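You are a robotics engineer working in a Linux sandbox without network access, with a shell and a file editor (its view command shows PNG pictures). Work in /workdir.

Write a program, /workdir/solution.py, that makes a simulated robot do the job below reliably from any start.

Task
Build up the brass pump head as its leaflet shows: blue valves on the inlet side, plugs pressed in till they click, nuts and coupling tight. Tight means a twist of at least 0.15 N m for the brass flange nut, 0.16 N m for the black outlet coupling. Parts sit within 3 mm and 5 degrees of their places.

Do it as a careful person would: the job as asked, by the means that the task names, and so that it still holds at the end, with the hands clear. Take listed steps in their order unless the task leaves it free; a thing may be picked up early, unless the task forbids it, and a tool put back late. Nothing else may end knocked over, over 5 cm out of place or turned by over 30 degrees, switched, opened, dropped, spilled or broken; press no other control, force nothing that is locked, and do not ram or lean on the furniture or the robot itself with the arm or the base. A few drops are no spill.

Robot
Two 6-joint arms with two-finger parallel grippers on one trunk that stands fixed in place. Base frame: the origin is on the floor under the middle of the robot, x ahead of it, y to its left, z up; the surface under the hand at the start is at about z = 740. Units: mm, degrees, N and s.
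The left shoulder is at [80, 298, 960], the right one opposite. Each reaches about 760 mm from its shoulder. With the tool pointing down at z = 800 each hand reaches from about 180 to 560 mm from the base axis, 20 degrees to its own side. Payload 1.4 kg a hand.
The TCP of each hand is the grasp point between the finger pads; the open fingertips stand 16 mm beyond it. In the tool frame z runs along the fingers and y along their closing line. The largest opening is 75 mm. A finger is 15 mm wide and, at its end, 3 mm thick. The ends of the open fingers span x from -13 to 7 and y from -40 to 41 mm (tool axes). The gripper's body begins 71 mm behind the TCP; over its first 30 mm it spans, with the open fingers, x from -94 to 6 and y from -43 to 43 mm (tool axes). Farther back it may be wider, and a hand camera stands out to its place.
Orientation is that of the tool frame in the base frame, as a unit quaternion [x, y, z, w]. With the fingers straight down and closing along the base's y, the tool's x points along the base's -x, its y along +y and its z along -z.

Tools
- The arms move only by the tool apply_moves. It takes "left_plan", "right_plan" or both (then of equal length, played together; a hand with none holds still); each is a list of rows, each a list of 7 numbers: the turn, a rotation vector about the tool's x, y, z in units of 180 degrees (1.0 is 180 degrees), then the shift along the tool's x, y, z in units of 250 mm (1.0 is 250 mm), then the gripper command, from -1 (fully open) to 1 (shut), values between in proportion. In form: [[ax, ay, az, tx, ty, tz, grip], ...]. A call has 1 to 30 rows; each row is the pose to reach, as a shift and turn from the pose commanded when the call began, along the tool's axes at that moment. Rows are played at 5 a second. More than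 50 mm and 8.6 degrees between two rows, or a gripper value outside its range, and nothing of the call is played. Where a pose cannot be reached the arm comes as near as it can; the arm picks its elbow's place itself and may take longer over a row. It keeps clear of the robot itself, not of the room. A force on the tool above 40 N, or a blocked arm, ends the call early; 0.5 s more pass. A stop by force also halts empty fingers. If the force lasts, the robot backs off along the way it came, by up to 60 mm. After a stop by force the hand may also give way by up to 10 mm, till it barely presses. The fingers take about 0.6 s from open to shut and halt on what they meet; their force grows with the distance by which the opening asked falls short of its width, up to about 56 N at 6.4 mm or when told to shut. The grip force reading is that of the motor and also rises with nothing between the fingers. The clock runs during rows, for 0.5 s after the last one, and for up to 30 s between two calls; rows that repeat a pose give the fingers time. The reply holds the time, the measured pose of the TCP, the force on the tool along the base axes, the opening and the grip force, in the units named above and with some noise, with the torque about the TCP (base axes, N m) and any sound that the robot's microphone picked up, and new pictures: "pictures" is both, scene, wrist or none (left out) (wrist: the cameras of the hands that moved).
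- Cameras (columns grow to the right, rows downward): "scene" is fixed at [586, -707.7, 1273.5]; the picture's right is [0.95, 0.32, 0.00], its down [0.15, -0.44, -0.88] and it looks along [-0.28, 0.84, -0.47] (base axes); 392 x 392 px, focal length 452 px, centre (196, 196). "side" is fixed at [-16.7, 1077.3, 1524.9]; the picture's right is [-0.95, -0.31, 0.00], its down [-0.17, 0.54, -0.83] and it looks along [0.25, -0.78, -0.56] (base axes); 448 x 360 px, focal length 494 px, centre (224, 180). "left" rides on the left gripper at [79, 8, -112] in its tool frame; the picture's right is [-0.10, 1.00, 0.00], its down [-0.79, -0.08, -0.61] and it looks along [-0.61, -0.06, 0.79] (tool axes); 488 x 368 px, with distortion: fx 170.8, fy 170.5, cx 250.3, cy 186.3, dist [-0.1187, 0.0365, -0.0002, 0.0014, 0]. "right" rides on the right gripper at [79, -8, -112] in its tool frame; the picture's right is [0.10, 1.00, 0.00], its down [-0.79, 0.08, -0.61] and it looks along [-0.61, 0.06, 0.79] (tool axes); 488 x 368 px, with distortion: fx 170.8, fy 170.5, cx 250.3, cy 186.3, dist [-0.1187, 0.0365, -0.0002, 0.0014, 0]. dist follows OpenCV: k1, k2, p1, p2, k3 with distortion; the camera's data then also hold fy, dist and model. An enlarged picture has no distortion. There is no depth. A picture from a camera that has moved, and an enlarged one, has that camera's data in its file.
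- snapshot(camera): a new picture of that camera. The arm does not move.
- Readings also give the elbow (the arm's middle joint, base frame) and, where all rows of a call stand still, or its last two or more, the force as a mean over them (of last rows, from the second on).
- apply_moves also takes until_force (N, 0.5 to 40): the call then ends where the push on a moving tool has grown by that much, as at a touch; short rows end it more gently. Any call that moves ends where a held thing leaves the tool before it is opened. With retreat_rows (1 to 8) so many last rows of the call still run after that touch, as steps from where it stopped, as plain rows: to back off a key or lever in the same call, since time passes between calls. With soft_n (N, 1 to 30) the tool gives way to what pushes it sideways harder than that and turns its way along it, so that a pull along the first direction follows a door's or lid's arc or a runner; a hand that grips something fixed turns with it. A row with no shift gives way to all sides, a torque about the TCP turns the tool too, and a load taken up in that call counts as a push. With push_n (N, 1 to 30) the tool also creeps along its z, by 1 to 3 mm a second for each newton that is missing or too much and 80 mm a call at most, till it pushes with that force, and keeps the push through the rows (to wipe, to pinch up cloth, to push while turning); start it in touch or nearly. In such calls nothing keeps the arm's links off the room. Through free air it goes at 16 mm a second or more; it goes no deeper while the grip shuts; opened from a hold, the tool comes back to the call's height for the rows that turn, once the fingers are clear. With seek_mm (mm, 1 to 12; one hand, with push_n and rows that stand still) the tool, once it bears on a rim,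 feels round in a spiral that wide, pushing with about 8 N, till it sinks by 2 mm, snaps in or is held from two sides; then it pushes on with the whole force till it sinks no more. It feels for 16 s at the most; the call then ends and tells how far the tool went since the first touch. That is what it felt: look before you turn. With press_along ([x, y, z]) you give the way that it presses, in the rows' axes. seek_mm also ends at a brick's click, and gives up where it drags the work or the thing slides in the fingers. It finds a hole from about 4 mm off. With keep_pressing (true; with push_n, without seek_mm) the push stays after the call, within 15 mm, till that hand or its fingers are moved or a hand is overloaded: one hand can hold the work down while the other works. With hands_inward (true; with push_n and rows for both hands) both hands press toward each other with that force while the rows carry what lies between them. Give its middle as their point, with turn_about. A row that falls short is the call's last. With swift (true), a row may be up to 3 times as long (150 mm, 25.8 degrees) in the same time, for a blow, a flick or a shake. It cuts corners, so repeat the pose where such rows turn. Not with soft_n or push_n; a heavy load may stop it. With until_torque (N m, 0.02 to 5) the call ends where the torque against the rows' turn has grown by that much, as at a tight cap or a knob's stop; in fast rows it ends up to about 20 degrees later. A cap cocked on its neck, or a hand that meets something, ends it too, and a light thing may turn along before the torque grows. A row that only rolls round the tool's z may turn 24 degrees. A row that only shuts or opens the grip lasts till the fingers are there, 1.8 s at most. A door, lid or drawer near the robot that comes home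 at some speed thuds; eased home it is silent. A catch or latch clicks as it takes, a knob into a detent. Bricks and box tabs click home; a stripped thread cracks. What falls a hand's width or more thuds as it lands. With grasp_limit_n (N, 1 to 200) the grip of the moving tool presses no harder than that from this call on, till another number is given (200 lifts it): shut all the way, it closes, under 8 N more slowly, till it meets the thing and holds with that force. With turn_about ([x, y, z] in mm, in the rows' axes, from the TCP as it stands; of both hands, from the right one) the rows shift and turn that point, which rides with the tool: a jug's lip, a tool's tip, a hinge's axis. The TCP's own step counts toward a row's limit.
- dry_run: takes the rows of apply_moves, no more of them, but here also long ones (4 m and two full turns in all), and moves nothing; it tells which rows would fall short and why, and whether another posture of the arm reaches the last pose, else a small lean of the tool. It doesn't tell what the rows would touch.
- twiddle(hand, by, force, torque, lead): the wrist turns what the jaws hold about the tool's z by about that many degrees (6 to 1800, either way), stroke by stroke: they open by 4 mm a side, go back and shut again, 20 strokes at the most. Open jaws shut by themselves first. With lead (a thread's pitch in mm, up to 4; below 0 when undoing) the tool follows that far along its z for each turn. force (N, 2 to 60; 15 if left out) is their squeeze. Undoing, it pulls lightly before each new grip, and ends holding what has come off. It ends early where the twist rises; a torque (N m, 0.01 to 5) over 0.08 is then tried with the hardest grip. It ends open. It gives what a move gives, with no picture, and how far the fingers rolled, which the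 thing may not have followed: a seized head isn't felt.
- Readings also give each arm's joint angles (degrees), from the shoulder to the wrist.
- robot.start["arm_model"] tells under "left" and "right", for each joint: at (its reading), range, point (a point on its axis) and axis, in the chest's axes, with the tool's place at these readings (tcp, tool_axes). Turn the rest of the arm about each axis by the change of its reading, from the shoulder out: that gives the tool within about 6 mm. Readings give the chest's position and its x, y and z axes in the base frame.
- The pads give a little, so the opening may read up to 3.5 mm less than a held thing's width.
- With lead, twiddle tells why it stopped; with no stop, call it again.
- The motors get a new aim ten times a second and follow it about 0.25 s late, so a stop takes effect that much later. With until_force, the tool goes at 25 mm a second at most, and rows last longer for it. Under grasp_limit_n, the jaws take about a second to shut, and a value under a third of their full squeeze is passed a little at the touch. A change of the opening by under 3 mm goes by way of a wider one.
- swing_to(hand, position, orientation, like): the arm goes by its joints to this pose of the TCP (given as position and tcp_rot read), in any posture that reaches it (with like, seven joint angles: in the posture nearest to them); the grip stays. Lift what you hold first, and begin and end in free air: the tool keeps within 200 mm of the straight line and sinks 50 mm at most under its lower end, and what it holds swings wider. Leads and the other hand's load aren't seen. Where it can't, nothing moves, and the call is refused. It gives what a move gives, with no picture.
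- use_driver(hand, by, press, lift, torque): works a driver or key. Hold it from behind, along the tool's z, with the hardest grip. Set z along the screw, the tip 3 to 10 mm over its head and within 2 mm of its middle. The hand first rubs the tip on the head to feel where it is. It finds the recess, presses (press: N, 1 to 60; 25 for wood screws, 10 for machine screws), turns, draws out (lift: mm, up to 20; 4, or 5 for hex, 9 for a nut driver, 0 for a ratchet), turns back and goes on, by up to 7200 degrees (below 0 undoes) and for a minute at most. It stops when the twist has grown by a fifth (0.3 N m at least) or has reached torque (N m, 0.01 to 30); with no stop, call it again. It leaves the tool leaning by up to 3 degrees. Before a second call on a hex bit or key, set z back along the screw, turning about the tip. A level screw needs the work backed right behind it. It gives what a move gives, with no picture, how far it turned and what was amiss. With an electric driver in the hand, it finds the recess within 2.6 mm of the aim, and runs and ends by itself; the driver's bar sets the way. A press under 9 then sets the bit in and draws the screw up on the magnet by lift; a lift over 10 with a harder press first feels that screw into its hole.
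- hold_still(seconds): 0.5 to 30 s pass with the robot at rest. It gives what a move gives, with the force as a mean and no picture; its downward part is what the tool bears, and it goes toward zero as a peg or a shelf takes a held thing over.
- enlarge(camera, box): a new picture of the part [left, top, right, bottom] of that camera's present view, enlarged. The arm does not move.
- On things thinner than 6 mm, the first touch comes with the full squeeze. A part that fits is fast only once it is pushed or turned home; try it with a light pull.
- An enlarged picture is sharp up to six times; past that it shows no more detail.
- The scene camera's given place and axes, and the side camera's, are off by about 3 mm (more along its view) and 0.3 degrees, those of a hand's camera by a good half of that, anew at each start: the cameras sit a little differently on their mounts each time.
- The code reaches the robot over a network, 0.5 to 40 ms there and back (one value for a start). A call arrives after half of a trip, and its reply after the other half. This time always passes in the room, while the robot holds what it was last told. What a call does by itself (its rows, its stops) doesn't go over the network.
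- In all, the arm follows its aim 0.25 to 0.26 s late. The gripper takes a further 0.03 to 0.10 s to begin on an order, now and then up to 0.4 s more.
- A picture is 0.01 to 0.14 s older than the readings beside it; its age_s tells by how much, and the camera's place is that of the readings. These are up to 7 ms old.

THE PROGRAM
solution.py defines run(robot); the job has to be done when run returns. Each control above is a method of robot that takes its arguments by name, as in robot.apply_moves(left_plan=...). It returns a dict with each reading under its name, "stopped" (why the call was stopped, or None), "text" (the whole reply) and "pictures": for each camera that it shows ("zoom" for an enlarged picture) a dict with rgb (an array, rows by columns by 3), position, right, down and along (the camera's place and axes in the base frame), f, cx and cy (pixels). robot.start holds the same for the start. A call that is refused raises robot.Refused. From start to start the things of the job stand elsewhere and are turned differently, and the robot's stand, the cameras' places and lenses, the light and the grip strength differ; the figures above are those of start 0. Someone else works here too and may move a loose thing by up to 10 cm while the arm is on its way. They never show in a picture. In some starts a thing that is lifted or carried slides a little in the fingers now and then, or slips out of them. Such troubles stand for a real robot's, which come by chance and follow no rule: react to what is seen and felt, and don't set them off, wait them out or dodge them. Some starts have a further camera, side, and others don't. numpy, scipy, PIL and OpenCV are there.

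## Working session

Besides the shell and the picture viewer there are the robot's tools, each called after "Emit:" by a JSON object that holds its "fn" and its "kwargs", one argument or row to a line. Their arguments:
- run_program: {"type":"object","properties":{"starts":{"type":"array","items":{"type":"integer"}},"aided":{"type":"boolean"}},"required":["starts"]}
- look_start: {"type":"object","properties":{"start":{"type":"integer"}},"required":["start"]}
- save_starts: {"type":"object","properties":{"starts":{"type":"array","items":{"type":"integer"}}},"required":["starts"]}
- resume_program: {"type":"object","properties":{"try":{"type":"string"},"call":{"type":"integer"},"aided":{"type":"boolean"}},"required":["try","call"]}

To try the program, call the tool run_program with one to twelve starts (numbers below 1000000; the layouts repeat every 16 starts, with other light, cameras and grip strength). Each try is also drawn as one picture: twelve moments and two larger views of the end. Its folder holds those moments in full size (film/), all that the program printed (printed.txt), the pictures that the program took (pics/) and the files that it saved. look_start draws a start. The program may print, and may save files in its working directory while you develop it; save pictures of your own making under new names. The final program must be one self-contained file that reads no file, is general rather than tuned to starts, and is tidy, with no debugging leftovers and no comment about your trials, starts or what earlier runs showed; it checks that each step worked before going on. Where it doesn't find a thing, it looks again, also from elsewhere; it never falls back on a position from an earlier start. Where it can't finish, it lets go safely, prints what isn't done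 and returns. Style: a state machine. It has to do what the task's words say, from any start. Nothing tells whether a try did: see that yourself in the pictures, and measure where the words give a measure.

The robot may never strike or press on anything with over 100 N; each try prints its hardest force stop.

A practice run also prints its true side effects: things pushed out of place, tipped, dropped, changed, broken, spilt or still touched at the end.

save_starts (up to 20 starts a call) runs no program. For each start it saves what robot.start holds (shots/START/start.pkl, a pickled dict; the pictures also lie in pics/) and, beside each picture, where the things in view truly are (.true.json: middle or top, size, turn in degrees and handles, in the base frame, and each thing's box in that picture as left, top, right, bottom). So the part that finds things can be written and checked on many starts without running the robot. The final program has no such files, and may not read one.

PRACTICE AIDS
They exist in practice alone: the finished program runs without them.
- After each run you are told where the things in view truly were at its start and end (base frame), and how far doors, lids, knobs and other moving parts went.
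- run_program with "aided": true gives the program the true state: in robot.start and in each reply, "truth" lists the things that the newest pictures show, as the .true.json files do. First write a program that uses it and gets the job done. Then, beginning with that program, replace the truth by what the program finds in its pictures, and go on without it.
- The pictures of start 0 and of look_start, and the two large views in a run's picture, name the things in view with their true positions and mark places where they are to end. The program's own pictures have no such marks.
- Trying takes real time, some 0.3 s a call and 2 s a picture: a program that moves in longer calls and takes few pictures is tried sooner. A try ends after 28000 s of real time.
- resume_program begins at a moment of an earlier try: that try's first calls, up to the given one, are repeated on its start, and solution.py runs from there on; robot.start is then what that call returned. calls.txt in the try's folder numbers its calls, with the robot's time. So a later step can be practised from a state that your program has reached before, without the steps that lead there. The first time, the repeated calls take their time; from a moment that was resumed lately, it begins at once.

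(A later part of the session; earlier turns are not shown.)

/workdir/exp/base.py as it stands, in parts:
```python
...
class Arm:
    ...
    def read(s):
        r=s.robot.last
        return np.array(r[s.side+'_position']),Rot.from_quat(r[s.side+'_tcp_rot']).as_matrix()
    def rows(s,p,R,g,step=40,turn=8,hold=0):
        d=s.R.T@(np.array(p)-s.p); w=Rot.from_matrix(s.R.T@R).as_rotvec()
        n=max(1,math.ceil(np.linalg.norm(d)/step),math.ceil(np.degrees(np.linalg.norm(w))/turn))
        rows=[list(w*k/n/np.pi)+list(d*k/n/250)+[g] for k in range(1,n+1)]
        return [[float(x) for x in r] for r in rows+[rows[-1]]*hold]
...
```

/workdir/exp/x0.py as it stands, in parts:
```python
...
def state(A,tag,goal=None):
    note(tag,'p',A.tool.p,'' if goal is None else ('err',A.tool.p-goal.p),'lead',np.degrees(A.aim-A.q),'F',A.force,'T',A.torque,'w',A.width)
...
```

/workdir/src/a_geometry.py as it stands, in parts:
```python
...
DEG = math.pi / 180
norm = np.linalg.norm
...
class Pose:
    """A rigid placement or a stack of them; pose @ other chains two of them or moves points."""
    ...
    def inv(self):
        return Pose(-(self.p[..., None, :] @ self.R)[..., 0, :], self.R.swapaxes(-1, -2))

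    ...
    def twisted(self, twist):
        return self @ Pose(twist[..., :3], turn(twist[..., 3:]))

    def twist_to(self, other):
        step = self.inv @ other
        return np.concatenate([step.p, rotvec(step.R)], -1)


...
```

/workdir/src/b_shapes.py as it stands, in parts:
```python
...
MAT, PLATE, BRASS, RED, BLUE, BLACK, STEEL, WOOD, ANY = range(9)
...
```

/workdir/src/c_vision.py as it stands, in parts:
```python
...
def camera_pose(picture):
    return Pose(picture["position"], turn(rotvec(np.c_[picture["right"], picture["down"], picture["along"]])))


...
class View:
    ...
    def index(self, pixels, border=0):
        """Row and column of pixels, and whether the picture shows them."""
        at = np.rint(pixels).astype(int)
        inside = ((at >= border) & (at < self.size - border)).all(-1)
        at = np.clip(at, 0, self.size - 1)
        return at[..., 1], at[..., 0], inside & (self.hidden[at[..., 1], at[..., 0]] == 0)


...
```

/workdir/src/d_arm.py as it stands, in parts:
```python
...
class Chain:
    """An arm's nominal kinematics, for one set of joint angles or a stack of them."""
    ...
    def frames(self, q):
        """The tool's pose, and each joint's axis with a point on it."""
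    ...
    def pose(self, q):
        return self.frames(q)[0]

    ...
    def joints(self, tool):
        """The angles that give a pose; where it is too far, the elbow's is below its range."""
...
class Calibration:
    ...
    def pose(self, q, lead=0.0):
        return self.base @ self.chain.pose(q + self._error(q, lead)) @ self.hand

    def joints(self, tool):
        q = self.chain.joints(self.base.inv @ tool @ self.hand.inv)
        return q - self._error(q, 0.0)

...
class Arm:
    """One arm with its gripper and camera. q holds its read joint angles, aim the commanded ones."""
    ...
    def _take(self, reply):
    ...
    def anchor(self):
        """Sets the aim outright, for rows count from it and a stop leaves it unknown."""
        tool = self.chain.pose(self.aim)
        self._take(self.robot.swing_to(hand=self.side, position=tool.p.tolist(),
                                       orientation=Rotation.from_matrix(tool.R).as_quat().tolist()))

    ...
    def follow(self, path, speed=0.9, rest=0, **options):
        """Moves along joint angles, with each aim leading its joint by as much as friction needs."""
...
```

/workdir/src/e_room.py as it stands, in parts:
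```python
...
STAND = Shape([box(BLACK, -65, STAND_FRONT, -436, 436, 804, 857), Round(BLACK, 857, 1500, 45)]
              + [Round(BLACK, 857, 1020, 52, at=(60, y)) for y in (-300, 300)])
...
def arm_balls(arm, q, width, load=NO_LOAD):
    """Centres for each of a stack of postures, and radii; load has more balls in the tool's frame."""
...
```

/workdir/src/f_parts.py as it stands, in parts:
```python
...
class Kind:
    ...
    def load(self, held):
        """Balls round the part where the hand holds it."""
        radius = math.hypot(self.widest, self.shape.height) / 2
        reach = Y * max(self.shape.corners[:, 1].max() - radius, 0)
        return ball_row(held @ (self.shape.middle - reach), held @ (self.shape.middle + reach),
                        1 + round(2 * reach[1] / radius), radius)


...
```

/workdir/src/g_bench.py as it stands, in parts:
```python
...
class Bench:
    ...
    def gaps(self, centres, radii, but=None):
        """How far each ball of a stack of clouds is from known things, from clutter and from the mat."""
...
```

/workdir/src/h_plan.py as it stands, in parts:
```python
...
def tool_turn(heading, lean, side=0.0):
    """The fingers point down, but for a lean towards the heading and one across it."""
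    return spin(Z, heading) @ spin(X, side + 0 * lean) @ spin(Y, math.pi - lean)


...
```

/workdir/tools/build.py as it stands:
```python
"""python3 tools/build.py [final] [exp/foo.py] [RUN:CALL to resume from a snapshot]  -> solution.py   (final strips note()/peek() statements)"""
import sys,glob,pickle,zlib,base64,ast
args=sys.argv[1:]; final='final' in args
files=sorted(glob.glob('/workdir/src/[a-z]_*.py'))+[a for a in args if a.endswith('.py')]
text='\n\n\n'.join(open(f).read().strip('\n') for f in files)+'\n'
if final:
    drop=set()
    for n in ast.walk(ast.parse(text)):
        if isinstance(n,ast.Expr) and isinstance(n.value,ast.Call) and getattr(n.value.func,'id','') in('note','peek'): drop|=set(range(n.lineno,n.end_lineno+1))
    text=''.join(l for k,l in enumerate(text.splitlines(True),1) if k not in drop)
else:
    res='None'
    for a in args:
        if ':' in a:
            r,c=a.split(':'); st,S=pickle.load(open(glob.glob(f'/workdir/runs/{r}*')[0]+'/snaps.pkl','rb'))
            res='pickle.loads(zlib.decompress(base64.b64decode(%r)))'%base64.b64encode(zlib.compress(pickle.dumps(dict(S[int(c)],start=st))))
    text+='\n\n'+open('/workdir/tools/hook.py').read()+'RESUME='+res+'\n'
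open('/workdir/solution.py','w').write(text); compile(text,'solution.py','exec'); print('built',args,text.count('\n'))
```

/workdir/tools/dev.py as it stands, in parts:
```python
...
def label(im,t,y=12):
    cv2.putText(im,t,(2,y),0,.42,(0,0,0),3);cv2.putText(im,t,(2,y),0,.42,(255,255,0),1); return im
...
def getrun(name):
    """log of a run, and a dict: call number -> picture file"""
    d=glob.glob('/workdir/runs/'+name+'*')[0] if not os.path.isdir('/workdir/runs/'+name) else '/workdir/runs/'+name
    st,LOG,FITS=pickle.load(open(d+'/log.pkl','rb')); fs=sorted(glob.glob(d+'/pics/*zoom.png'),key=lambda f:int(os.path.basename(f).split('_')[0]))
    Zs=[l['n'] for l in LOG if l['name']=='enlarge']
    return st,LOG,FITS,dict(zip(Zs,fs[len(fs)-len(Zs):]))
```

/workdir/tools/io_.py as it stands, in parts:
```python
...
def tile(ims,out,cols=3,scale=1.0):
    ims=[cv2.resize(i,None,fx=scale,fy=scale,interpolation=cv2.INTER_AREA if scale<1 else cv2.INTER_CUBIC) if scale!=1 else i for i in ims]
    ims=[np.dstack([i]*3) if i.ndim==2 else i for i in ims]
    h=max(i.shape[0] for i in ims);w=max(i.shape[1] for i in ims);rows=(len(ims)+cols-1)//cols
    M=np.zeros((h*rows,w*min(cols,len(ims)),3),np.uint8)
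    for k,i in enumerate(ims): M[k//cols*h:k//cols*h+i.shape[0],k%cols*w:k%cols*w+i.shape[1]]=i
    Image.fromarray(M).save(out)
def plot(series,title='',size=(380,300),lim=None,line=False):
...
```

```bash
cd /workdir && cat > /tmp/sk.py <<'E'
from dev import *
import re,collections
C=collections.Counter()
for f in sorted(glob.glob('runs/015_*/notes.txt')):
    L=open(f).read().split('\n'); out=[]; ns=0
    for i,l in enumerate(L):
        if 'TRY' in l: k=l.split()[3]
        if l.endswith('SCREW'): ns+=1
        if 'SEEK' in l and (k!='nut' or ns==0):
            g=lambda s:np.array(re.findall(r'\[([-\d. e+]+)\]',s)[0].split(),float); t=lambda s:int(s.split()[1][:-2])
            j=max(x for x in range(i) if 'WIG' in L[x]); why=L[j+1].split('hand):')[-1].split(';')[0]; C[why]+=1
            a,b=g(L[j]),g(l); out.append(f"{k[:5]} {norm(a[:2]):.1f},{a[2]:.0f}>{norm(b[:2]):.1f},{b[2]:.1f} {t(l)-t(L[j])}s #{list(C).index(why)}")
    print(f[14:16],' | '.join(out))
print(C)
E
./py /tmp/sk.py; for r in 22; do awk '/SCREW/{n++} n==1' runs/015_start$r/notes.txt | grep -E "STROKE|seated|TIGHT|>>" | sed 's/start err[^]]*]//; s/lead \[.* \([-0-9.]*\)\]/lead \1/' | cut -c1-150 | sed -n '15,90p'; done
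```

```text
18 blue_ 1.9,-1>2.2,-20.1 9s #0
19 blue_ 2.6,-1>0.9,-22.3 7s #0 | cover 3.0,-1>0.9,-14.7 17s #0 | cover 4.2,-2>1.6,-15.6 19s #0 | cover 2.6,-2>2.3,-9.1 16s #0 | cover 4.2,-2>8.5,-2.5 18s #1 | cover 2.9,-2>0.5,-15.3 13s #0 | nut 2.4,0>2.4,-0.5 18s #2 | nut 2.3,0>3.8,-0.7 18s #3 | nut 3.3,0>3.7,-0.5 19s #4
22 blue_ 3.0,-0>0.4,-20.4 9s #0 | cover 4.7,-2>3.4,-4.3 18s #5 | cover 3.6,-3>3.9,-3.8 18s #6 | cover 3.8,-3>5.2,-3.5 18s #7 | cover 2.7,-3>3.0,-4.8 18s #8 | cover 8.1,-3>4.6,-3.8 18s #9 | nut 7.7,1>8.3,1.3 18s #10 | nut 3.2,1>0.2,-4.5 18s #11 | nut 3.6,1>5.1,-0.4 18s #12 | nut 3.3,1>1.9,-0.0 18s #13 | nut 2.9,0>4.1,-0.5 18s #14 | nut 2.1,0>1.0,-5.5 17s #0 | coupl 0.8,-1>2.8,-9.8 6s #0 | coupl 2.5,-1>3.1,-10.0 19s #0 | coupl 3.2,1>1.7,-1.6 19s #15 | coupl 2.4,-1>3.8,-2.3 18s #16 | coupl 2.8,-1>1.6,-2.2 18s #17 | coupl 2.6,-1>2.4,-2.2 18s #18 | coupl 2.1,6>4.8,-2.6 19s #19
23 blue_ 1.6,-3>4.7,-23.4 20s #20 | cover 3.8,-1>8.4,-2.1 18s #21 | coupl 1.5,-0>0.7,-9.3 7s #0 | coupl 0.9,-2>2.6,-10.2 8s #0 | coupl 2.0,-1>1.9,-9.2 12s #0 | coupl 2.2,-1>2.5,-10.3 13s #0 | coupl 2.5,-1>2.1,-10.1 9s #0 | coupl 2.7,-1>2.4,-9.9 9s #0
27 blue_ 4.8,0>11.4,0.2 18s #22 | blue_ 4.7,0>11.4,-0.2 19s #23 | nut 2.2,0>0.9,-5.5 11s #0 | nut 1.5,0>1.1,-5.9 12s #0
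Counter({' it sank and bears again, or is held from two sides': 18, '[253 431s]    >> apply_moves the right tool went since the first touch: [4.9, -6.4, 0.0]': 1, '[312 538s]    >> apply_moves the right tool went since the first touch: [-0.1, -0.8, -0.1]': 1, '[322 570s]    >> apply_moves the right tool went since the first touch: [0.3, -0.9, -0.2]': 1, '[332 602s]    >> apply_moves the right tool went since the first touch: [0.2, -0.7, -0.2]': 1, '[191 300s]    >> apply_moves the left tool went since the first touch: [0.4, -0.8, 0.0]': 1, '[206 340s]    >> apply_moves the left tool went since the first touch: [0.1, 2.2, 0.0]': 1, '[216 371s]    >> apply_moves the left tool went since the first touch: [0.2, 3.2, -0.1]': 1, '[231 410s]    >> apply_moves the left tool went since the first touch: [0.2, 2.5, -0.1]': 1, '[241 441s]    >> apply_moves the left tool went since the first touch: [0.7, -2.3, -0.2]': 1, '[282 518s]    >> apply_moves the right tool went since the first touch: [0.4, -0.7, -0.2]': 1, '[292 549s]    >> apply_moves the right tool went since the first touch: [-0.9, 1.8, -5.0]': 1, '[302 581s]    >> apply_moves the right tool went since the first touch: [0.9, -0.1, -0.9]': 1, '[312 612s]    >> apply_moves the right tool went since the first touch: [-0.4, 0.3, -0.5]': 1, '[322 644s]    >> apply_moves the right tool went since the first touch: [-0.6, 0.2, -0.7]': 1, '[961 2092s]    >> apply_moves the right tool went since the first touch: [0.3, 0.3, -1.4]': 1, '[971 2123s]    >> apply_moves the right tool went since the first touch: [0.6, -1.0, -1.0]': 1, '[981 2155s]    >> apply_moves the right tool went since the first touch: [-0.1, -0.2, -0.9]': 1, '[991 2186s]    >> apply_moves the right tool went since the first touch: [0.4, -0.8, -1.0]': 1, '[1001 2219s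]    >> apply_moves the right tool went since the first touch: [0.8, -1.2, -1.1]': 1, '[82 118s]    >> apply_moves the right tool went since the first touch: [-0.5, -1.4, 0.1]': 1, '[165 284s]    >> apply_moves the right tool went since the first touch: [-0.4, -1.6, -1.1]': 1, '[99 137s]    >> apply_moves the left tool went since the first touch: [1.9, -6.2, -0.1]': 1, '[109 170s]    >> apply_moves the left tool went since the first touch: [4.3, -4.2, -0.7]': 1})
[402 826s]   seated 0.73 176 [-0.15 -0.03 4.16] 0.10 18.16
[405 836s] STROKE 7 False [183.09 182.16 1307.01]  dz -1.08 w 18.60 18.60 F [-7.1 -3.4 0.8] T [0.01 0.02 0.07] lead 1.34 
[410 846s]   seated 0.74 182 [0.26 0.1 3.33] -179.39 2.67
[413 855s] STROKE 8 False [138.91 137.28 1444.28]  dz -1.21 w 20.80 18.60 F [-8.2 -3.1 1.3] T [0.1 -0.1 0.11] lead 2.17 
[417 863s]   seated 0.76 186 [-0.17 -0.12 3.21] 60.63 17.30
[420 873s] STROKE 9 False [184.1 182.25 1626.53]  dz -1.65 w 18.60 18.60 F [-6.6 -4.2 1.2] T [0.05 0.01 0.03] lead 2.17 
[425 883s]   seated 0.75 183 [0.28 -0.04 2.52] -118.90 2.72
[428 892s] STROKE 10 False [139.27 137.4 1763.93]  dz -0.76 w 18.30 18.30 F [-4.5 -2.3 2.2] T [0.09 0.05 0.04] lead 2.5 
[432 899s]   seated 0.76 184 [-0.08 0.01 1.94] 120.57 16.86
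[435 910s] STROKE 11 False [184.64 182.96 1946.88]  dz -1.68 w 18.60 18.60 F [-4.2 -1.2 1.7] T [0.09 0.08 0.07] lead 2.1 
[440 919s]   seated 0.74 181 [0.39 0.1 1.19] -58.98 3.40
[443 929s] STROKE 12 False [138.63 136.76 2083.65]  dz -1.77 w 20.50 18.60 F [-5.9 -3.9 0.6] T [0.04 0.08 0.11] lead 2.31 
[447 937s]   seated 0.75 184 [-0.04 -0.07 1.05] -179.31 16.43
[450 949s] STROKE 13 False [185.49 184.39 2268.04]  dz -0.65 w 18.60 18.60 F [-5.4 -2. 0.5] T [-0.01 0.03 0.08] lead 1.47 
[454 955s]   seated 0.73 182 [0.49 -0.06 0.43] 0.56 4.26
[457 965s] STROKE 14 False [137.41 136.32 2404.36]  dz -0.60 w 18.30 18.30 F [-4.2 -2.4 0.8] T [0.03 0.03 0.09] lead 1.64 
[461 973s]   seated 0.76 176 [-0.09 0.01 -0.23] -119.34 16.43
[464 985s] STROKE 15 False [185.07 183.4 2587.76]  dz -0.88 w 18.60 18.60 F [-5.9 -3.1 1.3] T [0.03 0.05 0.07] lead 2.16 
[468 991s]   seated 0.73 183 [0.53 0.08 -0.68] 60.56 3.29
[471 1000s] STROKE 16 False [138.19 136.39 2724.15]  dz -0.91 w 20.50 18.30 F [-7. -4.6 1.8] T [0.13 0.03 0.06] lead 2.29 
[475 1008s]   seated 0.77 150 [-0.12 -0.01 -1.29] -59.33 16.50
[478 1020s] STROKE 17 False [185.34 183.71 2907.86]  dz -0.63 w 18.30 18.30 F [-6.8 -4.1 2.1] T [0.09 0.05 0.1] lead 1.99 
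[482 1027s]   seated 0.75 150 [0.46 -0.08 -1.53] 120.02 3.06
[485 1036s] STROKE 18 False [138.75 137.85 3045.71]  dz -1.29 w 20.50 18.60 F [-7.1 -3.2 0.5] T [0.03 0.05 0.1] lead 1.31 
[489 1044s]   seated 0.78 152 [-0.08 0.03 -2.08] -0.33 17.50
[492 1054s] STROKE 19 False [183.06 181.67 3227.39]  dz -0.81 w 18.60 18.60 F [-6.3 -3. 1.] T [0.04 0.04 0.12] lead 1.77 
[497 1063s]   seated 0.74 130 [0.23 -0.07 -2.62] -179.06 2.95
[500 1072s] STROKE 20 False [138.68 136.94 3364.33]  dz -0.85 w 20.50 18.60 F [-6.2 -2.8 2.1] T [0.06 0.04 0.06] lead 2.2 
[504 1080s]   seated 0.77 100 [-0.12 0.05 -3.21] 60.59 16.59
[507 1091s]    >> apply_moves stopped in row 22 (right hand): the held thing left the tool; the commanded pose is now the measured one
[508 1092s] STROKE 21 True [185.28 138.5 3502.83]  dz -1.11 w 18.30 0.00 F [0.1 0.1 -0.3] T [0.06 0.02 0.1] lead 0.7 
[513 1101s]   seated 0.72 94 [0.05 0.01 -3.15] -50.56 27.36
[516 1112s] STROKE 22 False [183. 182.1 3684.93]  dz -3.02 w 19.50 19.80 F [-6. -3.4 0.7] T [0.06 0.01 0.24] lead 1.42 
[521 1122s]   seated 0.75 100 [0.13 0.12 -3.51] 129.92 2.58
[524 1133s]    >> apply_moves stopped in row 19 (right hand): the held thing left the tool; the commanded pose is now the measured one
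[525 1134s] STROKE 23 True [148.06 125.69 3810.62]  dz -0.23 w 21.10 0.00 F [0.4 -0.2 -0.3] T [-0.02 -0.03 0.08] lead 0.31 
[529 1140s]   seated 0.75 100 [0.1 0.05 -3.33] 15.46 11.23
[533 1142s] TIGHT 1 -0.01 w 18.00 F [0.1 0. -0.2] T [0.01 0.02 0.12] lead 0.76 
[534 1144s] TIGHT 2 0.78 w 18.00 F [-3.3 -1.9 -0.6] T [0.05 -0.02 0.1] lead 1.05 
[535 1144s] TIGHT 3 1.91 w 18.00 F [0.5 -0.6 -0.2] T [0.08 0.16 0.06] lead 0.84 
[536 1145s] TIGHT 4 2.65 w 18.00 F [0.1 -0.3 0.3] T [-0.04 0.02 0.1] lead 1.33 
[537 1146s] TIGHT 5 3.77 w 18.00 F [1.3 -0.2 -0.4] T [0.06 0.08 0.09] lead 1.02 
[538 1147s] TIGHT 6 5.00 w 18.00 F [-0.6 0.1 -0.2] T [0.04 0.03 0.08] lead 1.01 
[539 1148s] TIGHT 7 5.83 w 18.00 F [4.5 1.3 0.] T [0.08 0.09 0.13] lead 1.1 
[540 1149s] TIGHT 8 7.09 w 18.00 F [3.2 1.9 -0.3] T [0.09 0.04 0.06] lead 0.88 
[541 1150s] TIGHT 10 8.80 w 18.00 F [4.3 1.1 0.6] T [0.09 0.1 0.13] lead 1.15 
[542 1151s] TIGHT 12 10.96 w 18.00 F [5.3 2.3 0.2] T [0.13 0.12 0.1] lead 0.92 
[543 1152s] TIGHT 14 12.77 w 18.00 F [2.4 0.5 0.4] T [0.07 -0.02 0.11] lead 1.18 
[544 1153s] TIGHT 16 15.10 w 18.00 F [3.6 1.6 0.1] T [0.1 0.07 0.08] lead 0.85 
[545 1154s] TIGHT 18 15.98 w 18.00 F [4. 2.3 1.1] T [0.08 0.11 0.26] lead 1.9 
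[546 1154s] TIGHT 20 16.05 w 18.00 F [5.1 0.7 0.] T [0.1 -0.02 0.58] lead 3.67 
[547 1155s] TIGHT 22 16.65 w 18.00 F [4.2 0.7 0.4] T [0.13 0.02 0.79] lead 5.12 
[548 1156s] TIGHT 25 18.35 w 18.30 F [4.8 0.4 1.2] T [0.09 0.01 1.06] lead 6.34 
[549 1157s] TIGHT 31 23.60 w 18.90 F [3.4 -0.3 0.7] T [0.1 -0.03 1.06] lead 6.98 
[550 1158s] TIGHT 37 30.20 w 19.80 F [3.7 1.1 1.1] T [0.07 0. 0.97] lead 6.28 
[551 1159s] TIGHT 43 36.62 w 20.10 F [3.4 1.3 1.6] T [-0.01 -0.01 0.88] lead 5.79 
[552 1160s] TIGHT 49 44.01 w 20.50 F [4.2 1.3 2.] T [0.11 -0.06 0.66] lead 4.48 
[553 1161s] TIGHT 55 52.80 w 18.90 F [3.1 2.2 2.1] T [-0.04 -0.11 0.2] lead 1.66 
[554 1162s] TIGHT 61 58.28 w 18.30 F [3.9 2.2 2.5] T [-0.01 -0.09 0.21] lead 2.14 
[555 1163s] TIGHT 67 63.61 w 17.70 F [4. 1.4 2.3] T [0. -0.12 0.36] lead 2.72 
[556 1164s] TIGHT 73 69.46 w 17.70 F [1.6 0.8 2.4] T [0.08 -0.08 0.37] lead 2.8 
[557 1165s] TIGHT 79 74.36 w 17.40 F [3.3 2.1 2.4] T [0.01 -0.1 0.6] lead 3.8 
[558 1166s]    >> apply_moves stopped in row 2 (right hand): the held thing left the tool; the commanded pose is now the measured one
[580 1216s]    >> apply_moves the right tool went since the first touch: [-0.1, -0.7, 0.7]
[590 1248s]    >> apply_moves the right tool went since the first touch: [0.1, -0.6, -0.3]
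[600 1280s]    >> apply_moves the right tool went since the first touch: [0.2, -0.5, 0.5]
[610 1312s]    >> apply_moves the right tool went since the first touch: [3.1, 1.9, -2.4]
[620 1343s]    >> apply_moves the right tool went since the first touch: [-0.3, -0.6, 0.5]
[630 1374s]    >> apply_moves the right tool went since the first touch: [0.4, -0.6, -0.3]
[640 1406s]    >> apply_moves the right tool went since the first touch: [-0.1, -0.7, 0.5]
[653 1442s]    >> apply_moves the right tool went since the first touch: [0.0, -0.7, 0.6]
[666 1479s]    >> apply_moves the right tool went since the first touch: [0.0, -0.6, 0.6]
[681 1518s]    >> apply_moves the right tool went since the first touch: [0.0, -0.7, 0.6]
[696 1559s]    >> apply_moves the right tool went since the first touch: [0.0, -0.8, 0.7]
[707 1592s]    >> apply_moves the right tool went since the first touch: [0.1, -0.7, 0.6]
[718 1626s]    >> apply_moves the right tool went since the first touch: [0.1, -0.8, 0.7]
```

```bash
cd /workdir && for r in 22 23; do echo == $r; awk '/CHOOSE coupling/{n++} n>=1' runs/015_start$r/notes.txt | awk '/ IN /{n++} n>=1' | grep -E " IN |strokes|STROKE|seated|TIGHT|>>|CHOOSE|MISHAP" | sed 's/start err[^]]*]//; s/lead \[.* \([-0-9.]*\)\]/lead \1/; s/F \[[^]]*\]//; s/^\[[0-9]* //' | cut -c1-130 | awk '/TIGHT/{k++; if(k%2==0) next} {print}' | head -64 | paste - - | cut -c1-200; done
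```

```text
== 22
2235s] IN [2.15 1.11 -10.16 0.44 -0.12 -0.] [-2. -1.4 -1.9]	2239s]   seated 0.65 247 [0.25 0.26 10.37] -0.09 -0.00
2239s] strokes right [0. 101.03 -78.97]	2243s]   seated 0.57 248 [-0.28 0.46 9.24] -0.09 -0.00
2255s] STROKE 0 False [179.55 177.71 177.71]  dz -2.82 w 35.00 34.70  T [-0.08 -0.09 0.09] lead 2.63 	2266s]   seated 0.58 252 [0.02 0.43 9.13] -177.79 0.00
2272s]    >> apply_moves stopped in row 5 (right hand): the torque grew by the amount asked; the commanded pose is now the measure	2273s] STROKE 1 True [179.6 15.85 193.55]  dz 0.01 w 34.70 34.70  T [
2276s]   seated 0.55 249 [-0.27 0.21 9.53] 166.36 -0.00	2279s] TIGHT 1 -0.06 w 35.00  T [-0.02 0.14 0.09] lead 0.89 
2281s] TIGHT 3 1.57 w 35.00  T [-0.15 0.61 0.09] lead 1.34 	2283s] TIGHT 5 3.37 w 35.00  T [-0.16 0.54 0.08] lead 1.47 
2285s] TIGHT 7 5.65 w 35.00  T [0.01 0.3 0.06] lead 1.1 	2287s] TIGHT 10 8.45 w 35.00  T [0.04 0.29 0.07] lead 1.28 
2288s] TIGHT 14 12.36 w 35.00  T [0.06 0.02 0.09] lead 1.4 	2290s] TIGHT 18 16.23 w 35.00  T [-0.05 0.52 0.08] lead 1.5 
2292s] TIGHT 22 20.66 w 35.00  T [0.08 0.11 0.11] lead 1.09 	2294s] TIGHT 31 29.62 w 35.00  T [0.13 -0.03 0.08] lead 1.04 
2296s] TIGHT 43 41.49 w 35.00  T [0.09 0.09 0.08] lead 1.2 	2298s] TIGHT 55 53.31 w 35.00  T [0.04 0.2 0.08] lead 1.36 
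2300s] TIGHT 67 65.44 w 35.00  T [-0.05 0.29 0.07] lead 1.25 	2302s] TIGHT 79 77.30 w 35.00  T [0. 0.27 0.13] lead 1.3 
2307s]   seated 0.64 258 [0.4 0.39 8.59] 166.36 0.00	2307s] CHOOSE
== 23
572s] IN [1.45 -0. -9.44 0.84 0.58 -0.] [-1.4 -0.2 -1.1]	575s]   seated 0.70 238 [0.15 -0.04 9.48] -15.40 0.00
575s] strokes right [20. 71.63 -48.37]	578s]   seated 0.67 233 [0.17 0.29 9.29] -15.40 0.00
589s] STROKE 0 False [120.11 119.65 119.65]  dz -0.76 w 35.50 35.50  T [0. 0.1 0.09] lead 1.45 	595s]   seated 0.62 243 [0.37 0.13 9.13] -135.05 0.00
603s] STROKE 1 False [120.08 119.6 239.25]  dz -1.09 w 35.80 35.80  T [0.04 0.07 0.09] lead 1.43 	608s]   seated 0.63 243 [0.38 0.13 8.56] 105.35 0.00
618s] STROKE 2 False [120.19 120.18 359.43]  dz -0.80 w 35.50 35.50  T [0.09 -0.05 0.12] lead 0.94 	624s]   seated 0.64 237 [0.36 0.19 8.08] -14.83 0.00
632s] STROKE 3 False [120.1 118.68 478.11]  dz -0.85 w 35.50 35.50  T [0.08 0. 0.1] lead 2.41 	638s]   seated 0.63 241 [0.39 0.16 7.74] -133.51 0.00
646s] STROKE 4 False [120.37 119.84 597.95]  dz -0.94 w 35.50 35.50  T [-0.01 0.1 0.09] lead 1.46 	652s]   seated 0.63 241 [0.38 0.12 7.09] 106.65 0.00
659s] STROKE 5 False [120.18 118.84 716.79]  dz -1.85 w 35.80 35.80  T [0.1 -0.02 0.13] lead 2.37 	665s]   seated 0.64 239 [0.38 0.11 6.6] -12.19 0.00
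673s] STROKE 6 False [120.13 119.99 836.78]  dz -1.14 w 35.50 35.80  T [0. 0.1 0.09] lead 1.1 	679s]   seated 0.65 236 [0.44 0.13 6.24] -132.18 0.00
688s] STROKE 7 False [120.26 119.77 956.56]  dz -1.13 w 35.50 35.50  T [0.01 0.09 0.1] lead 1.44 	694s]   seated 0.66 238 [0.35 0.09 5.75] 108.05 0.00
702s] STROKE 8 False [120.13 118.98 1075.53]  dz -0.88 w 35.50 35.50  T [0.09 0.01 0.1] lead 2.07 	708s]   seated 0.65 236 [0.45 0.14 5.03] -10.93 0.00
718s] STROKE 9 False [120.13 118.93 1194.46]  dz -1.01 w 35.50 35.50  T [0.13 -0.01 0.16] lead 2.17 	724s]   seated 0.64 234 [0.37 0.08 4.64] -129.86 0.00
731s] STROKE 10 False [119.97 118.25 1312.71]  dz -0.70 w 35.50 35.50  T [0.03 0.06 0.11] lead 2.76 	737s]   seated 0.67 234 [0.37 0.11 4.09] 111.89 0.00
746s] STROKE 11 False [120.16 118.8 1431.51]  dz -1.16 w 35.50 34.90  T [0.11 -0.05 0.09] lead 2.2 	751s]   seated 0.65 237 [0.16 0.14 3.81] -6.90 -0.00
761s] STROKE 12 False [120.19 117.71 1549.22]  dz -6.67 w 34.60 35.80  T [0.22 -0.04 0.29] lead 3.26 	766s]   seated 0.66 234 [0.25 0.19 3.68] -124.61 0.00
776s] STROKE 13 False [119.93 116.69 1665.91]  dz -7.85 w 35.50 35.50  T [0.08 0.07 0.27] lead 3.43 	782s]   seated 0.66 234 [0.4 0.08 3.46] 118.70 0.00
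791s] STROKE 14 False [120.16 118.73 1784.64]  dz -10.44 w 35.80 35.50  T [0.15 0.04 0.34] lead 1.71 	797s]   seated 0.66 236 [0.37 0.09 3.83] -0.03 0.00
806s] STROKE 15 False [120.11 117.63 1902.27]  dz -7.71 w 35.50 35.80  T [0.17 -0.03 0.3] lead 3.08 	812s]   seated 0.67 236 [0.4 0.17 3.63] -117.66 0.00
820s] STROKE 16 False [120.16 118.44 2020.71]  dz -8.12 w 35.50 35.80  T [0.1 -0.02 0.3] lead 2.42 	826s]   seated 0.66 234 [0.43 0.18 3.56] 123.89 0.00
835s] STROKE 17 False [120.22 116.9 2137.61]  dz -7.96 w 35.50 35.80  T [0.21 0.02 0.31] lead 3.64 	841s]   seated 0.68 233 [0.42 0.11 3.56] 7.00 0.00
849s] STROKE 18 False [120.29 117.9 2255.51]  dz -8.41 w 35.50 35.80  T [0.12 -0.03 0.29] lead 3.4 	855s]   seated 0.66 235 [0.43 0.14 3.58] -110.90 0.00
865s] STROKE 19 False [120.01 117.63 2373.14]  dz -8.27 w 35.50 35.80  T [0.19 0.04 0.28] lead 3.06 	870s]   seated 0.68 236 [0.44 0.14 3.56] 131.47 0.00
879s] STROKE 20 False [120.05 118.19 2491.33]  dz -9.59 w 35.50 35.80  T [0.18 0. 0.3] lead 2.34 	885s]   seated 0.65 234 [0.43 0.14 3.56] 13.28 0.00
894s] STROKE 21 False [120.13 118.01 2609.35]  dz -7.26 w 35.50 35.80  T [0.15 0. 0.3] lead 2.43 	900s]   seated 0.65 234 [0.42 0.15 3.56] -104.74 -0.00
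910s] STROKE 22 False [120.19 118.39 2727.74]  dz -7.01 w 35.50 35.80  T [0.18 -0.1 0.29] lead 2.17 	916s]   seated 0.65 235 [0.39 0.17 3.5] 136.87 0.00
925s] STROKE 23 False [120.16 117.96 2845.7]  dz -8.18 w 35.50 35.80  T [0.21 -0.07 0.31] lead 2.92 	931s]   seated 0.67 236 [0.4 0.12 3.75] 18.91 0.00
935s] TIGHT 1 -0.10 w 34.90  T [0.02 0.01 0.14] lead 0.91 	937s] TIGHT 3 0.03 w 34.90  T [0.13 0.5 0.59] lead 2.82 
938s] TIGHT 5 0.46 w 34.90  T [0.09 0.23 0.81] lead 4.51 	940s] TIGHT 7 2.34 w 34.90  T [0. -0.01 0.81] lead 4.59 
942s] TIGHT 10 5.97 w 34.90  T [0.03 0.08 0.64] lead 3.91 	944s] TIGHT 14 11.03 w 34.60  T [0.01 0.06 0.49] lead 2.85 
946s] TIGHT 18 14.98 w 34.20  T [0.02 0.01 0.47] lead 2.75 	948s] TIGHT 22 17.29 w 33.90  T [0.04 0.17 0.74] lead 4.43 
950s] TIGHT 31 24.47 w 34.60  T [0. 0.22 1.09] lead 6.21 	952s] TIGHT 43 39.40 w 33.90  T [0.04 0.1 0.55] lead 3.12 
954s] TIGHT 55 53.72 w 32.00  T [0.14 0.07 0.19] lead 0.99 	957s]    >> apply_moves stopped in row 2 (right hand): the held thing left the tool; the commanded pose is now the measured one
```

```bash
cd /workdir && cat > /tmp/fr.py <<'E'
from dev import *
import types
R=[]
for d in sorted(glob.glob('runs/01[45]_*')):
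    st,LOG,FITS=pickle.load(open(d+'/log.pkl','rb')); rb=types.SimpleNamespace(start=st)
    for c in st['pictures'].values(): c['rgb']=np.zeros(c['rgb'])
    A={s:Arm(rb,s) for s in('left','right')}; notes=open(d+'/notes.txt').read().split('\n')
    states={int(l.split()[0][1:]):l.split()[2] for l in notes if l.startswith('[') and len(l.split())>2 and l.split()[2].isupper() and l.split()[2] in('SURVEY','APPROACH','GRASP','ALIGN','INSERT','RELEASE','SCREW','PRESS','CHECK','RECOVER','FIND_HEAD')}
    cur='FIND_HEAD'
    for l in LOG:
        cur=states.get(l['n']-1,cur); kw=l['kw']
        if l['name']=='swing_to':
            a=A[kw['hand']]; a.aim=a.chain.joints(Pose(kw['position'],Rotation.from_quat(kw['orientation']).as_matrix())); a._take(l['rep'])
        if l['name']=='apply_moves':
            s='left' if 'left_plan' in kw else 'right'; a=A[s]; rows=np.array(kw[s+'_plan']); q0=a.q
            aims=a.chain.joints(a.chain.pose(a.aim).twisted(np.c_[rows[:,3:6]*250,rows[:,:3]*math.pi])); aims=np.r_[[a.aim],aims]; a.aim=aims[-1]; a._take(l['rep'])
            R.append(dict(run=d[5:],n=l['n'],side=s,state=cur,aims=aims,q0=q0,q=a.q,F=a.force,T=a.torque,opts=[k for k in kw if 'plan' not in k],stopped=l['rep']['stopped'],foot=a.chain.foot,w=a.width))
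pickle.dump(R,open('/tmp/moves.pkl','wb'))
M=[r for r in R if r['state'] in('SURVEY','APPROACH','GRASP','ALIGN','RELEASE') and len(r['aims'])>4 and not r['opts'] and not r['stopped']]
print(len(R),len(M)); ims=[]
for j in range(6):
    S={}
    for r in M:
        d=np.diff(r['aims'][:,j]); k=np.flatnonzero(abs(d)>.02*DEG)
        if not len(k) or abs(r['q'][j]-r['q0'][j])<1*DEG: continue
        ch=Chain(r['foot']); t,ax,pts=ch.frames(r['q']); lever=np.cross(Z,t@(-20,0,-100)-pts[j])@ax[j] if j else norm((t.p-ch.foot)[:2])
        S.setdefault((r['run'][-2:]),[]).append((lever,(r['aims'][-1,j]-r['q'][j])/DEG))
    ims.append(plot(list(S.values()),f'joint {j} '+' '.join(S),(440,380)))
tile(ims,'view/a.png',3)
E
./py /tmp/fr.py
```

```text
3588 321
```

View /workdir/view/a.png

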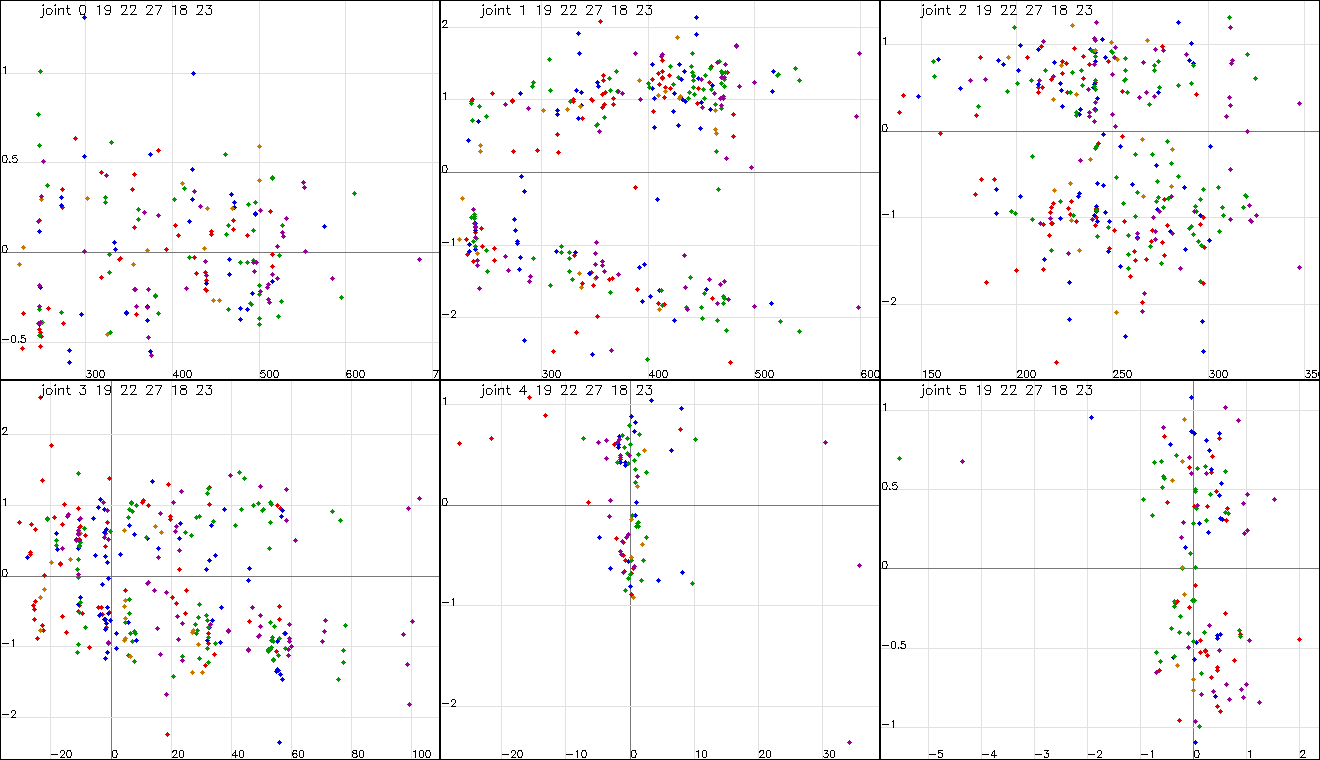

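```bash
cd /workdir
cat > /tmp/cv.py <<'E'
from dev import *
ims=[]
for r in('012_start28','012_start30','012_start17','012_start25'):
    st,LOG,FITS,F=getrun(r); best=[]
    tr=[t for t in json.load(open(glob.glob(f'shots/{int(r[-2:])%16}/pics/*scene.true.json')[0])) ] if 0 else None
    c={'28':(215,85),'30':(225,35),'17':(350,35),'25':(240,35)}[r[-2:]]; c=np.r_[c,750.]
    for l in LOG:
        if l['name']=='enlarge' and l['kw']['camera'] in('left','right'):
            p=l['rep']['pictures']['zoom']; P=Pose(*l['cam'][:2]) if 'cam' in l else camera_pose(p); x=P.inv@c
            im=Image.open(F[l['n']]); u=x[:2]/x[2]*p['f']+[p['cx'],p['cy']]; rad=125*p['f']/x[2]
            if x[2]>0: best.append((min(*u,*(im.size-u))/rad,rad,l['n'],u))
    best=sorted([b for b in best if b[0]>.55],key=lambda b:-b[1])[:2]
    for b in best:
        im=Image.open(F[b[2]]).convert('RGB').crop((*(b[3]-b[1]),*(b[3]+b[1]))).resize((330,330),Image.BICUBIC); ims.append(label(((np.array(im)/255.)**.75*255).astype(np.uint8),f'{r[-2:]} {b[2]}'))
tile(ims,'view/a.png',4)
E
./py /tmp/cv.py; cat exp/x4.py 2>/dev/null | head -40; ls exp
```

```text
def tool_turn(heading, lean, side=0.0):
    return spin(Z, heading) @ spin(X, side + 0 * lean) @ spin(Y, math.pi - lean)
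def run(robot):
    L,R=Arm(robot,'left'),Arm(robot,'right')
    R.follow([np.array([-50,0,100,75,0,0])*DEG])
    for h,l,s in((-90,0,0),(0,0,0),(0,-15,0),(-90,0,45),(-90,0,-45)):
      L.follow([L.chain.joints(Pose((290,0,900))@tool_turn(h*DEG,0*DEG))]); L.anchor()
      for x in (230,215,205,195,185,170,150):
        T=[Pose(p)@tool_turn(h*DEG,l*DEG,s*DEG) for p in((290,0,900),(290,0,765),(x,0,765))]
        rows=[]
        for t in T: d=L.chain.pose(L.aim).twist_to(t); rows.append([*(d[3:]/math.pi),*(d[:3]/250),0])
        r=robot.dry_run(left_plan=np.array(rows).tolist()); NOTES.pop(); q=L.chain.joints(T[-1]); c,rad=arm_balls(L,q[None],40)
        note(h,l,s,x,np.degrees(q).round(),STAND.gaps(c[0],rad).min(),r['text'][:330].replace('\n',' '))
    note(r.keys())
D2.pkl
D8.pkl
base.py
heads.pkl
kin.py
mov.py
x0.py
x1.py
x2.py
x3.py
x4.py
x5.py
```

View /workdir/view/a.png

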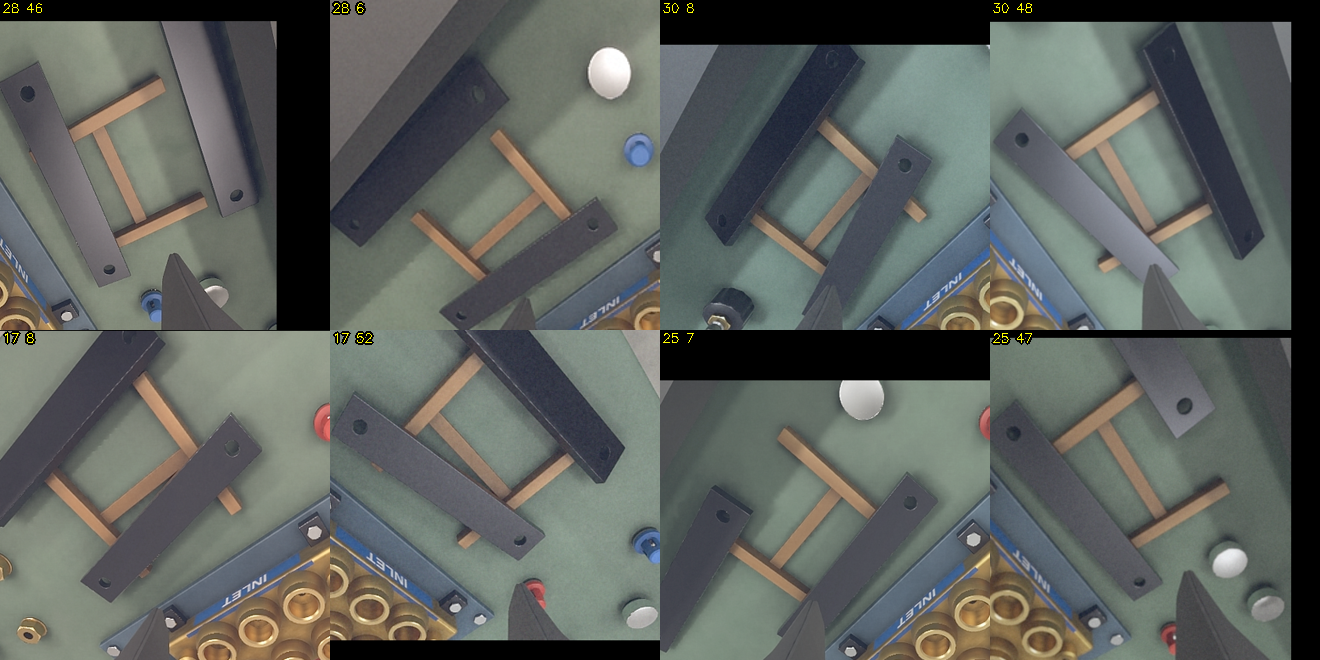

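```bash
cd /workdir && cat > exp/x6.py <<'E'
def run(robot):
    L,R=Arm(robot,'left'),Arm(robot,'right')
    R.follow([R.rest]); out=[]
    for op in(75,42,0):
     for h in(-90,-45,0):
      L.opening=op; L.follow([L.chain.joints(Pose((290,0,900))@tool_turn(h*DEG,0*DEG))],rest=3); L.anchor()
      for l,s,z in[(0,0,765),(0,0,800),(0,0,850)]+([(-15,0,765),(-30,0,765),(20,0,765),(0,10,765),(0,-10,765),(0,-25,765),(0,-45,765)] if op!=75 else []):
        xs=np.r_[290,290,np.arange(255,115,-5)]; T=[Pose((x,0,z if k else 900))@tool_turn(h*DEG,l*DEG,s*DEG) for k,x in enumerate(xs)]
        rows=[]
        for t in T: d=L.chain.pose(L.aim).twist_to(t); rows.append([*(d[3:]/math.pi),*(d[:3]/250),1-2*op/75])
        r=robot.dry_run(left_plan=np.array(rows).tolist()); out.append((op,h,l,s,z,xs,{k:v for k,v in r.items() if k!='pictures'}))
    pickle.dump(out,open('dry.pkl','wb'))
E
python3 tools/build.py exp/x6.py
```

```text
built ['exp/x6.py'] 1658
```

Emit:
{"fn": "run_program", "kwargs": {
  "starts": [28]
}}

```text
start 28: the program ran to its end; ended at 43 s after 88 calls; force stops 0; side effects: none; picture: runs/016_start28/film.png
truly, at the start (base frame, mm): blue check valve middle [488.0, 357.0, 755.0], turned -152.0 degrees; blue check valve middle [272.0, 191.0, 755.0], turned 48.0 degrees; blue check valve middle [324.0, 363.0, 755.0], turned 128.0 degrees; black valve cover middle [173.0, 48.0, 744.0], turned -91.0 degrees; red check valve middle [573.0, 415.0, 755.0], turned 171.0 degrees; red check valve middle [343.0, 230.0, 755.0], turned 78.0 degrees; red check valve middle [238.0, 418.0, 755.0], turned -170.0 degrees; black valve cover middle [286.0, 55.0, 756.0], turned -94.0 degrees; large jetter middle [386.0, -124.0, 753.0],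 turned -58.0 degrees; valve plug middle [296.0, 260.0, 750.0], turned 94.0 degrees; valve plug middle [221.0, 204.0, 750.0], turned 77.0 degrees; valve plug middle [174.0, 289.0, 750.0], turned 23.0 degrees; brass flange nut middle [506.0, 27.0, 747.0], turned 66.0 degrees; brass flange nut middle [276.0, -238.0, 747.0], turned 136.0 degrees; valve plug middle [634.0, 281.0, 750.0], turned 33.0 degrees; valve plug middle [510.0, 88.0, 750.0], turned 138.0 degrees
truly, at the end (base frame, mm): blue check valve middle [488.0, 357.0, 755.0], turned -152.0 degrees; blue check valve middle [272.0, 191.0, 755.0], turned 48.0 degrees; blue check valve middle [324.0, 363.0, 755.0], turned 128.0 degrees; black valve cover middle [173.0, 48.0, 744.0], turned -91.0 degrees; red check valve middle [573.0, 415.0, 755.0], turned 171.0 degrees; red check valve middle [343.0, 230.0, 755.0], turned 78.0 degrees; red check valve middle [238.0, 418.0, 755.0], turned -170.0 degrees; black valve cover middle [286.0, 55.0, 756.0], turned -94.0 degrees; large jetter middle [386.0, -124.0, 753.0], turned -58.0 degrees; valve plug middle [296.0, 260.0, 750.0], turned 94.0 degrees; valve plug middle [221.0, 204.0, 750.0], turned 77.0 degrees; valve plug middle [174.0, 289.0, 750.0], turned 23.0 degrees; brass flange nut middle [506.0, 27.0, 747.0], turned 66.0 degrees; brass flange nut middle [276.0, -238.0, 747.0], turned 136.0 degrees; valve plug middle [634.0, 281.0, 750.0], turned 33.0 degrees; valve plug middle [510.0, 88.0, 750.0], turned 138.0 degrees
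calls 88 sim 43 real 57 cpu 1
```

```bash
cd /workdir && cat > /tmp/dr.py <<'E'
from dev import *
O=pickle.load(open(glob.glob('runs/016*/dry.pkl')[0],'rb'))
print(O[0][-1]['text'][:900]); print({k:str(v)[:200] for k,v in O[0][-1].items() if k!='text'})
E
./py /tmp/dr.py
```

```text
left hand would fall short: row 10, 11, 12, 13, 14, 15, 16, 17, 18, 19, 20, 21, 22, 23, 24, 25, 26, 27, 28, 29, 30 (row 10: the arm would meet the robot's body; short by 8.0 mm and 0.0 degrees; no clear posture reaches the last pose from here)
{'stopped': 'None', 'left hand would fall short': "row 10, 11, 12, 13, 14, 15, 16, 17, 18, 19, 20, 21, 22, 23, 24, 25, 26, 27, 28, 29, 30 (row 10: the arm would meet the robot's body; short by 8.0 mm and 0.0 degrees; no clear posture reaches the last "}
```

```bash
cd /workdir && cat > /tmp/dr.py <<'E'
from dev import *
import re,types
O=pickle.load(open(glob.glob('runs/016*/dry.pkl')[0],'rb'))
st,LOG,FITS,F=getrun('016')
for c in st['pictures'].values(): c['rgb']=np.zeros(c['rgb'])
A=Arm(types.SimpleNamespace(start=st),'left'); A.calibration.state[:]=0
last=None
for op,h,l,s,z,xs,r in O:
    m=re.search(r'\(row (\d+): (.*?); short by ([\d.]+) mm and ([\d.]+)',r['text'])
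    xx=np.arange(290,60,-1.); q=A.chain.joints(Pose(np.outer(xx,X)+z*Z)@tool_turn(h*DEG,l*DEG,s*DEG)); c,rad=arm_balls(A,q,op); g=STAND.gaps(c.reshape(-1,3),np.tile(rad,len(c))).reshape(len(c),-1).min(1)
    mine=xx[np.argmax(g<0)] if (g<0).any() else 0
    if (op,h)!=last: print(f'\nop {op} h {h}: ',end=''); last=(op,h)
    print(f"l{l} s{s} z{z}:",(f"{xs[int(m[1])-1]}+{float(m[3]):.0f}"+('' if 'body' in m[2] else '!'+m[2][:12])) if m else '-',f'({mine:.0f}) |',end=' ')
E
./py /tmp/dr.py
```

```text
op 75 h -90: l0 s0 z765: 220+8 (222) | l0 s0 z800: 220+8 (221) | l0 s0 z850: 205+4 (206) | 
op 75 h -45: l0 s0 z765: 205+8 (205) | l0 s0 z800: 205+8 (204) | l0 s0 z850: 195+5 (197) | 
op 75 h 0: l0 s0 z765: 165+6 (170) | l0 s0 z800: 165+6 (170) | l0 s0 z850: 165+6 (170) | 
op 42 h -90: l0 s0 z765: 205+6 (207) | l0 s0 z800: 205+6 (204) | l0 s0 z850: 185+8 (190) | l-15 s0 z765: 205+6 (206) | l-30 s0 z765: 290+2!joint 4 at i (206) | l20 s0 z765: 205+7 (206) | l0 s10 z765: 215+6 (221) | l0 s-10 z765: 195+6 (194) | l0 s-25 z765: 290+2!joint 4 at i (181) | l0 s-45 z765: 290+4!joint 4 at i (167) | 
op 42 h -45: l0 s0 z765: 195+8 (193) | l0 s0 z800: 195+7 (192) | l0 s0 z850: 185+4 (185) | l-15 s0 z765: 185+6 (184) | l-30 s0 z765: 290+3!joint 4 at i (176) | l20 s0 z765: 255+8 (271) | l0 s10 z765: 205+4 (202) | l0 s-10 z765: 190+5 (186) | l0 s-25 z765: 185+3 (178) | l0 s-45 z765: 170+8 (180) | 
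op 42 h 0: l0 s0 z765: 165+6 (170) | l0 s0 z800: 165+6 (170) | l0 s0 z850: 165+6 (170) | l-15 s0 z765: 160+4 (158) | l-30 s0 z765: 290+1!joint 4 at i (147) | l20 s0 z765: 290+22 (290) | l0 s10 z765: 165+6 (170) | l0 s-10 z765: 165+6 (170) | l0 s-25 z765: 250+4 (170) | l0 s-45 z765: 255+12 (266) | 
op 0 h -90: l0 s0 z765: 200+8 (207) | l0 s0 z800: 185+4 (183) | l0 s0 z850: 165+5 (169) | l-15 s0 z765: 200+8 (206) | l-30 s0 z765: 290+2!joint 4 at i (206) | l20 s0 z765: 200+5 (206) | l0 s10 z765: 215+6 (221) | l0 s-10 z765: 190+5 (191) | l0 s-25 z765: 290+2!joint 4 at i (168) | l0 s-45 z765: 290+4!joint 4 at i (147) | 
op 0 h -45: l0 s0 z765: 190+4 (192) | l0 s0 z800: 180+6 (177) | l0 s0 z850: 165+7 (171) | l-15 s0 z765: 175+6 (177) | l-30 s0 z765: 290+3!joint 4 at i (163) | l20 s0 z765: 255+8 (271) | l0 s10 z765: 195+7 (202) | l0 s-10 z765: 180+4 (182) | l0 s-25 z765: 185+3 (165) | l0 s-45 z765: 170+6 (180) | 
op 0 h 0: l0 s0 z765: 165+6 (170) | l0 s0 z800: 165+6 (170) | l0 s0 z850: 165+6 (170) | l-15 s0 z765: 160+4 (158) | l-30 s0 z765: 290+1!joint 4 at i (147) | l20 s0 z765: 290+23 (290) | l0 s10 z765: 165+6 (170) | l0 s-10 z765: 165+6 (170) | l0 s-25 z765: 250+4 (170) | l0 s-45 z765: 255+12 (266) | 
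```

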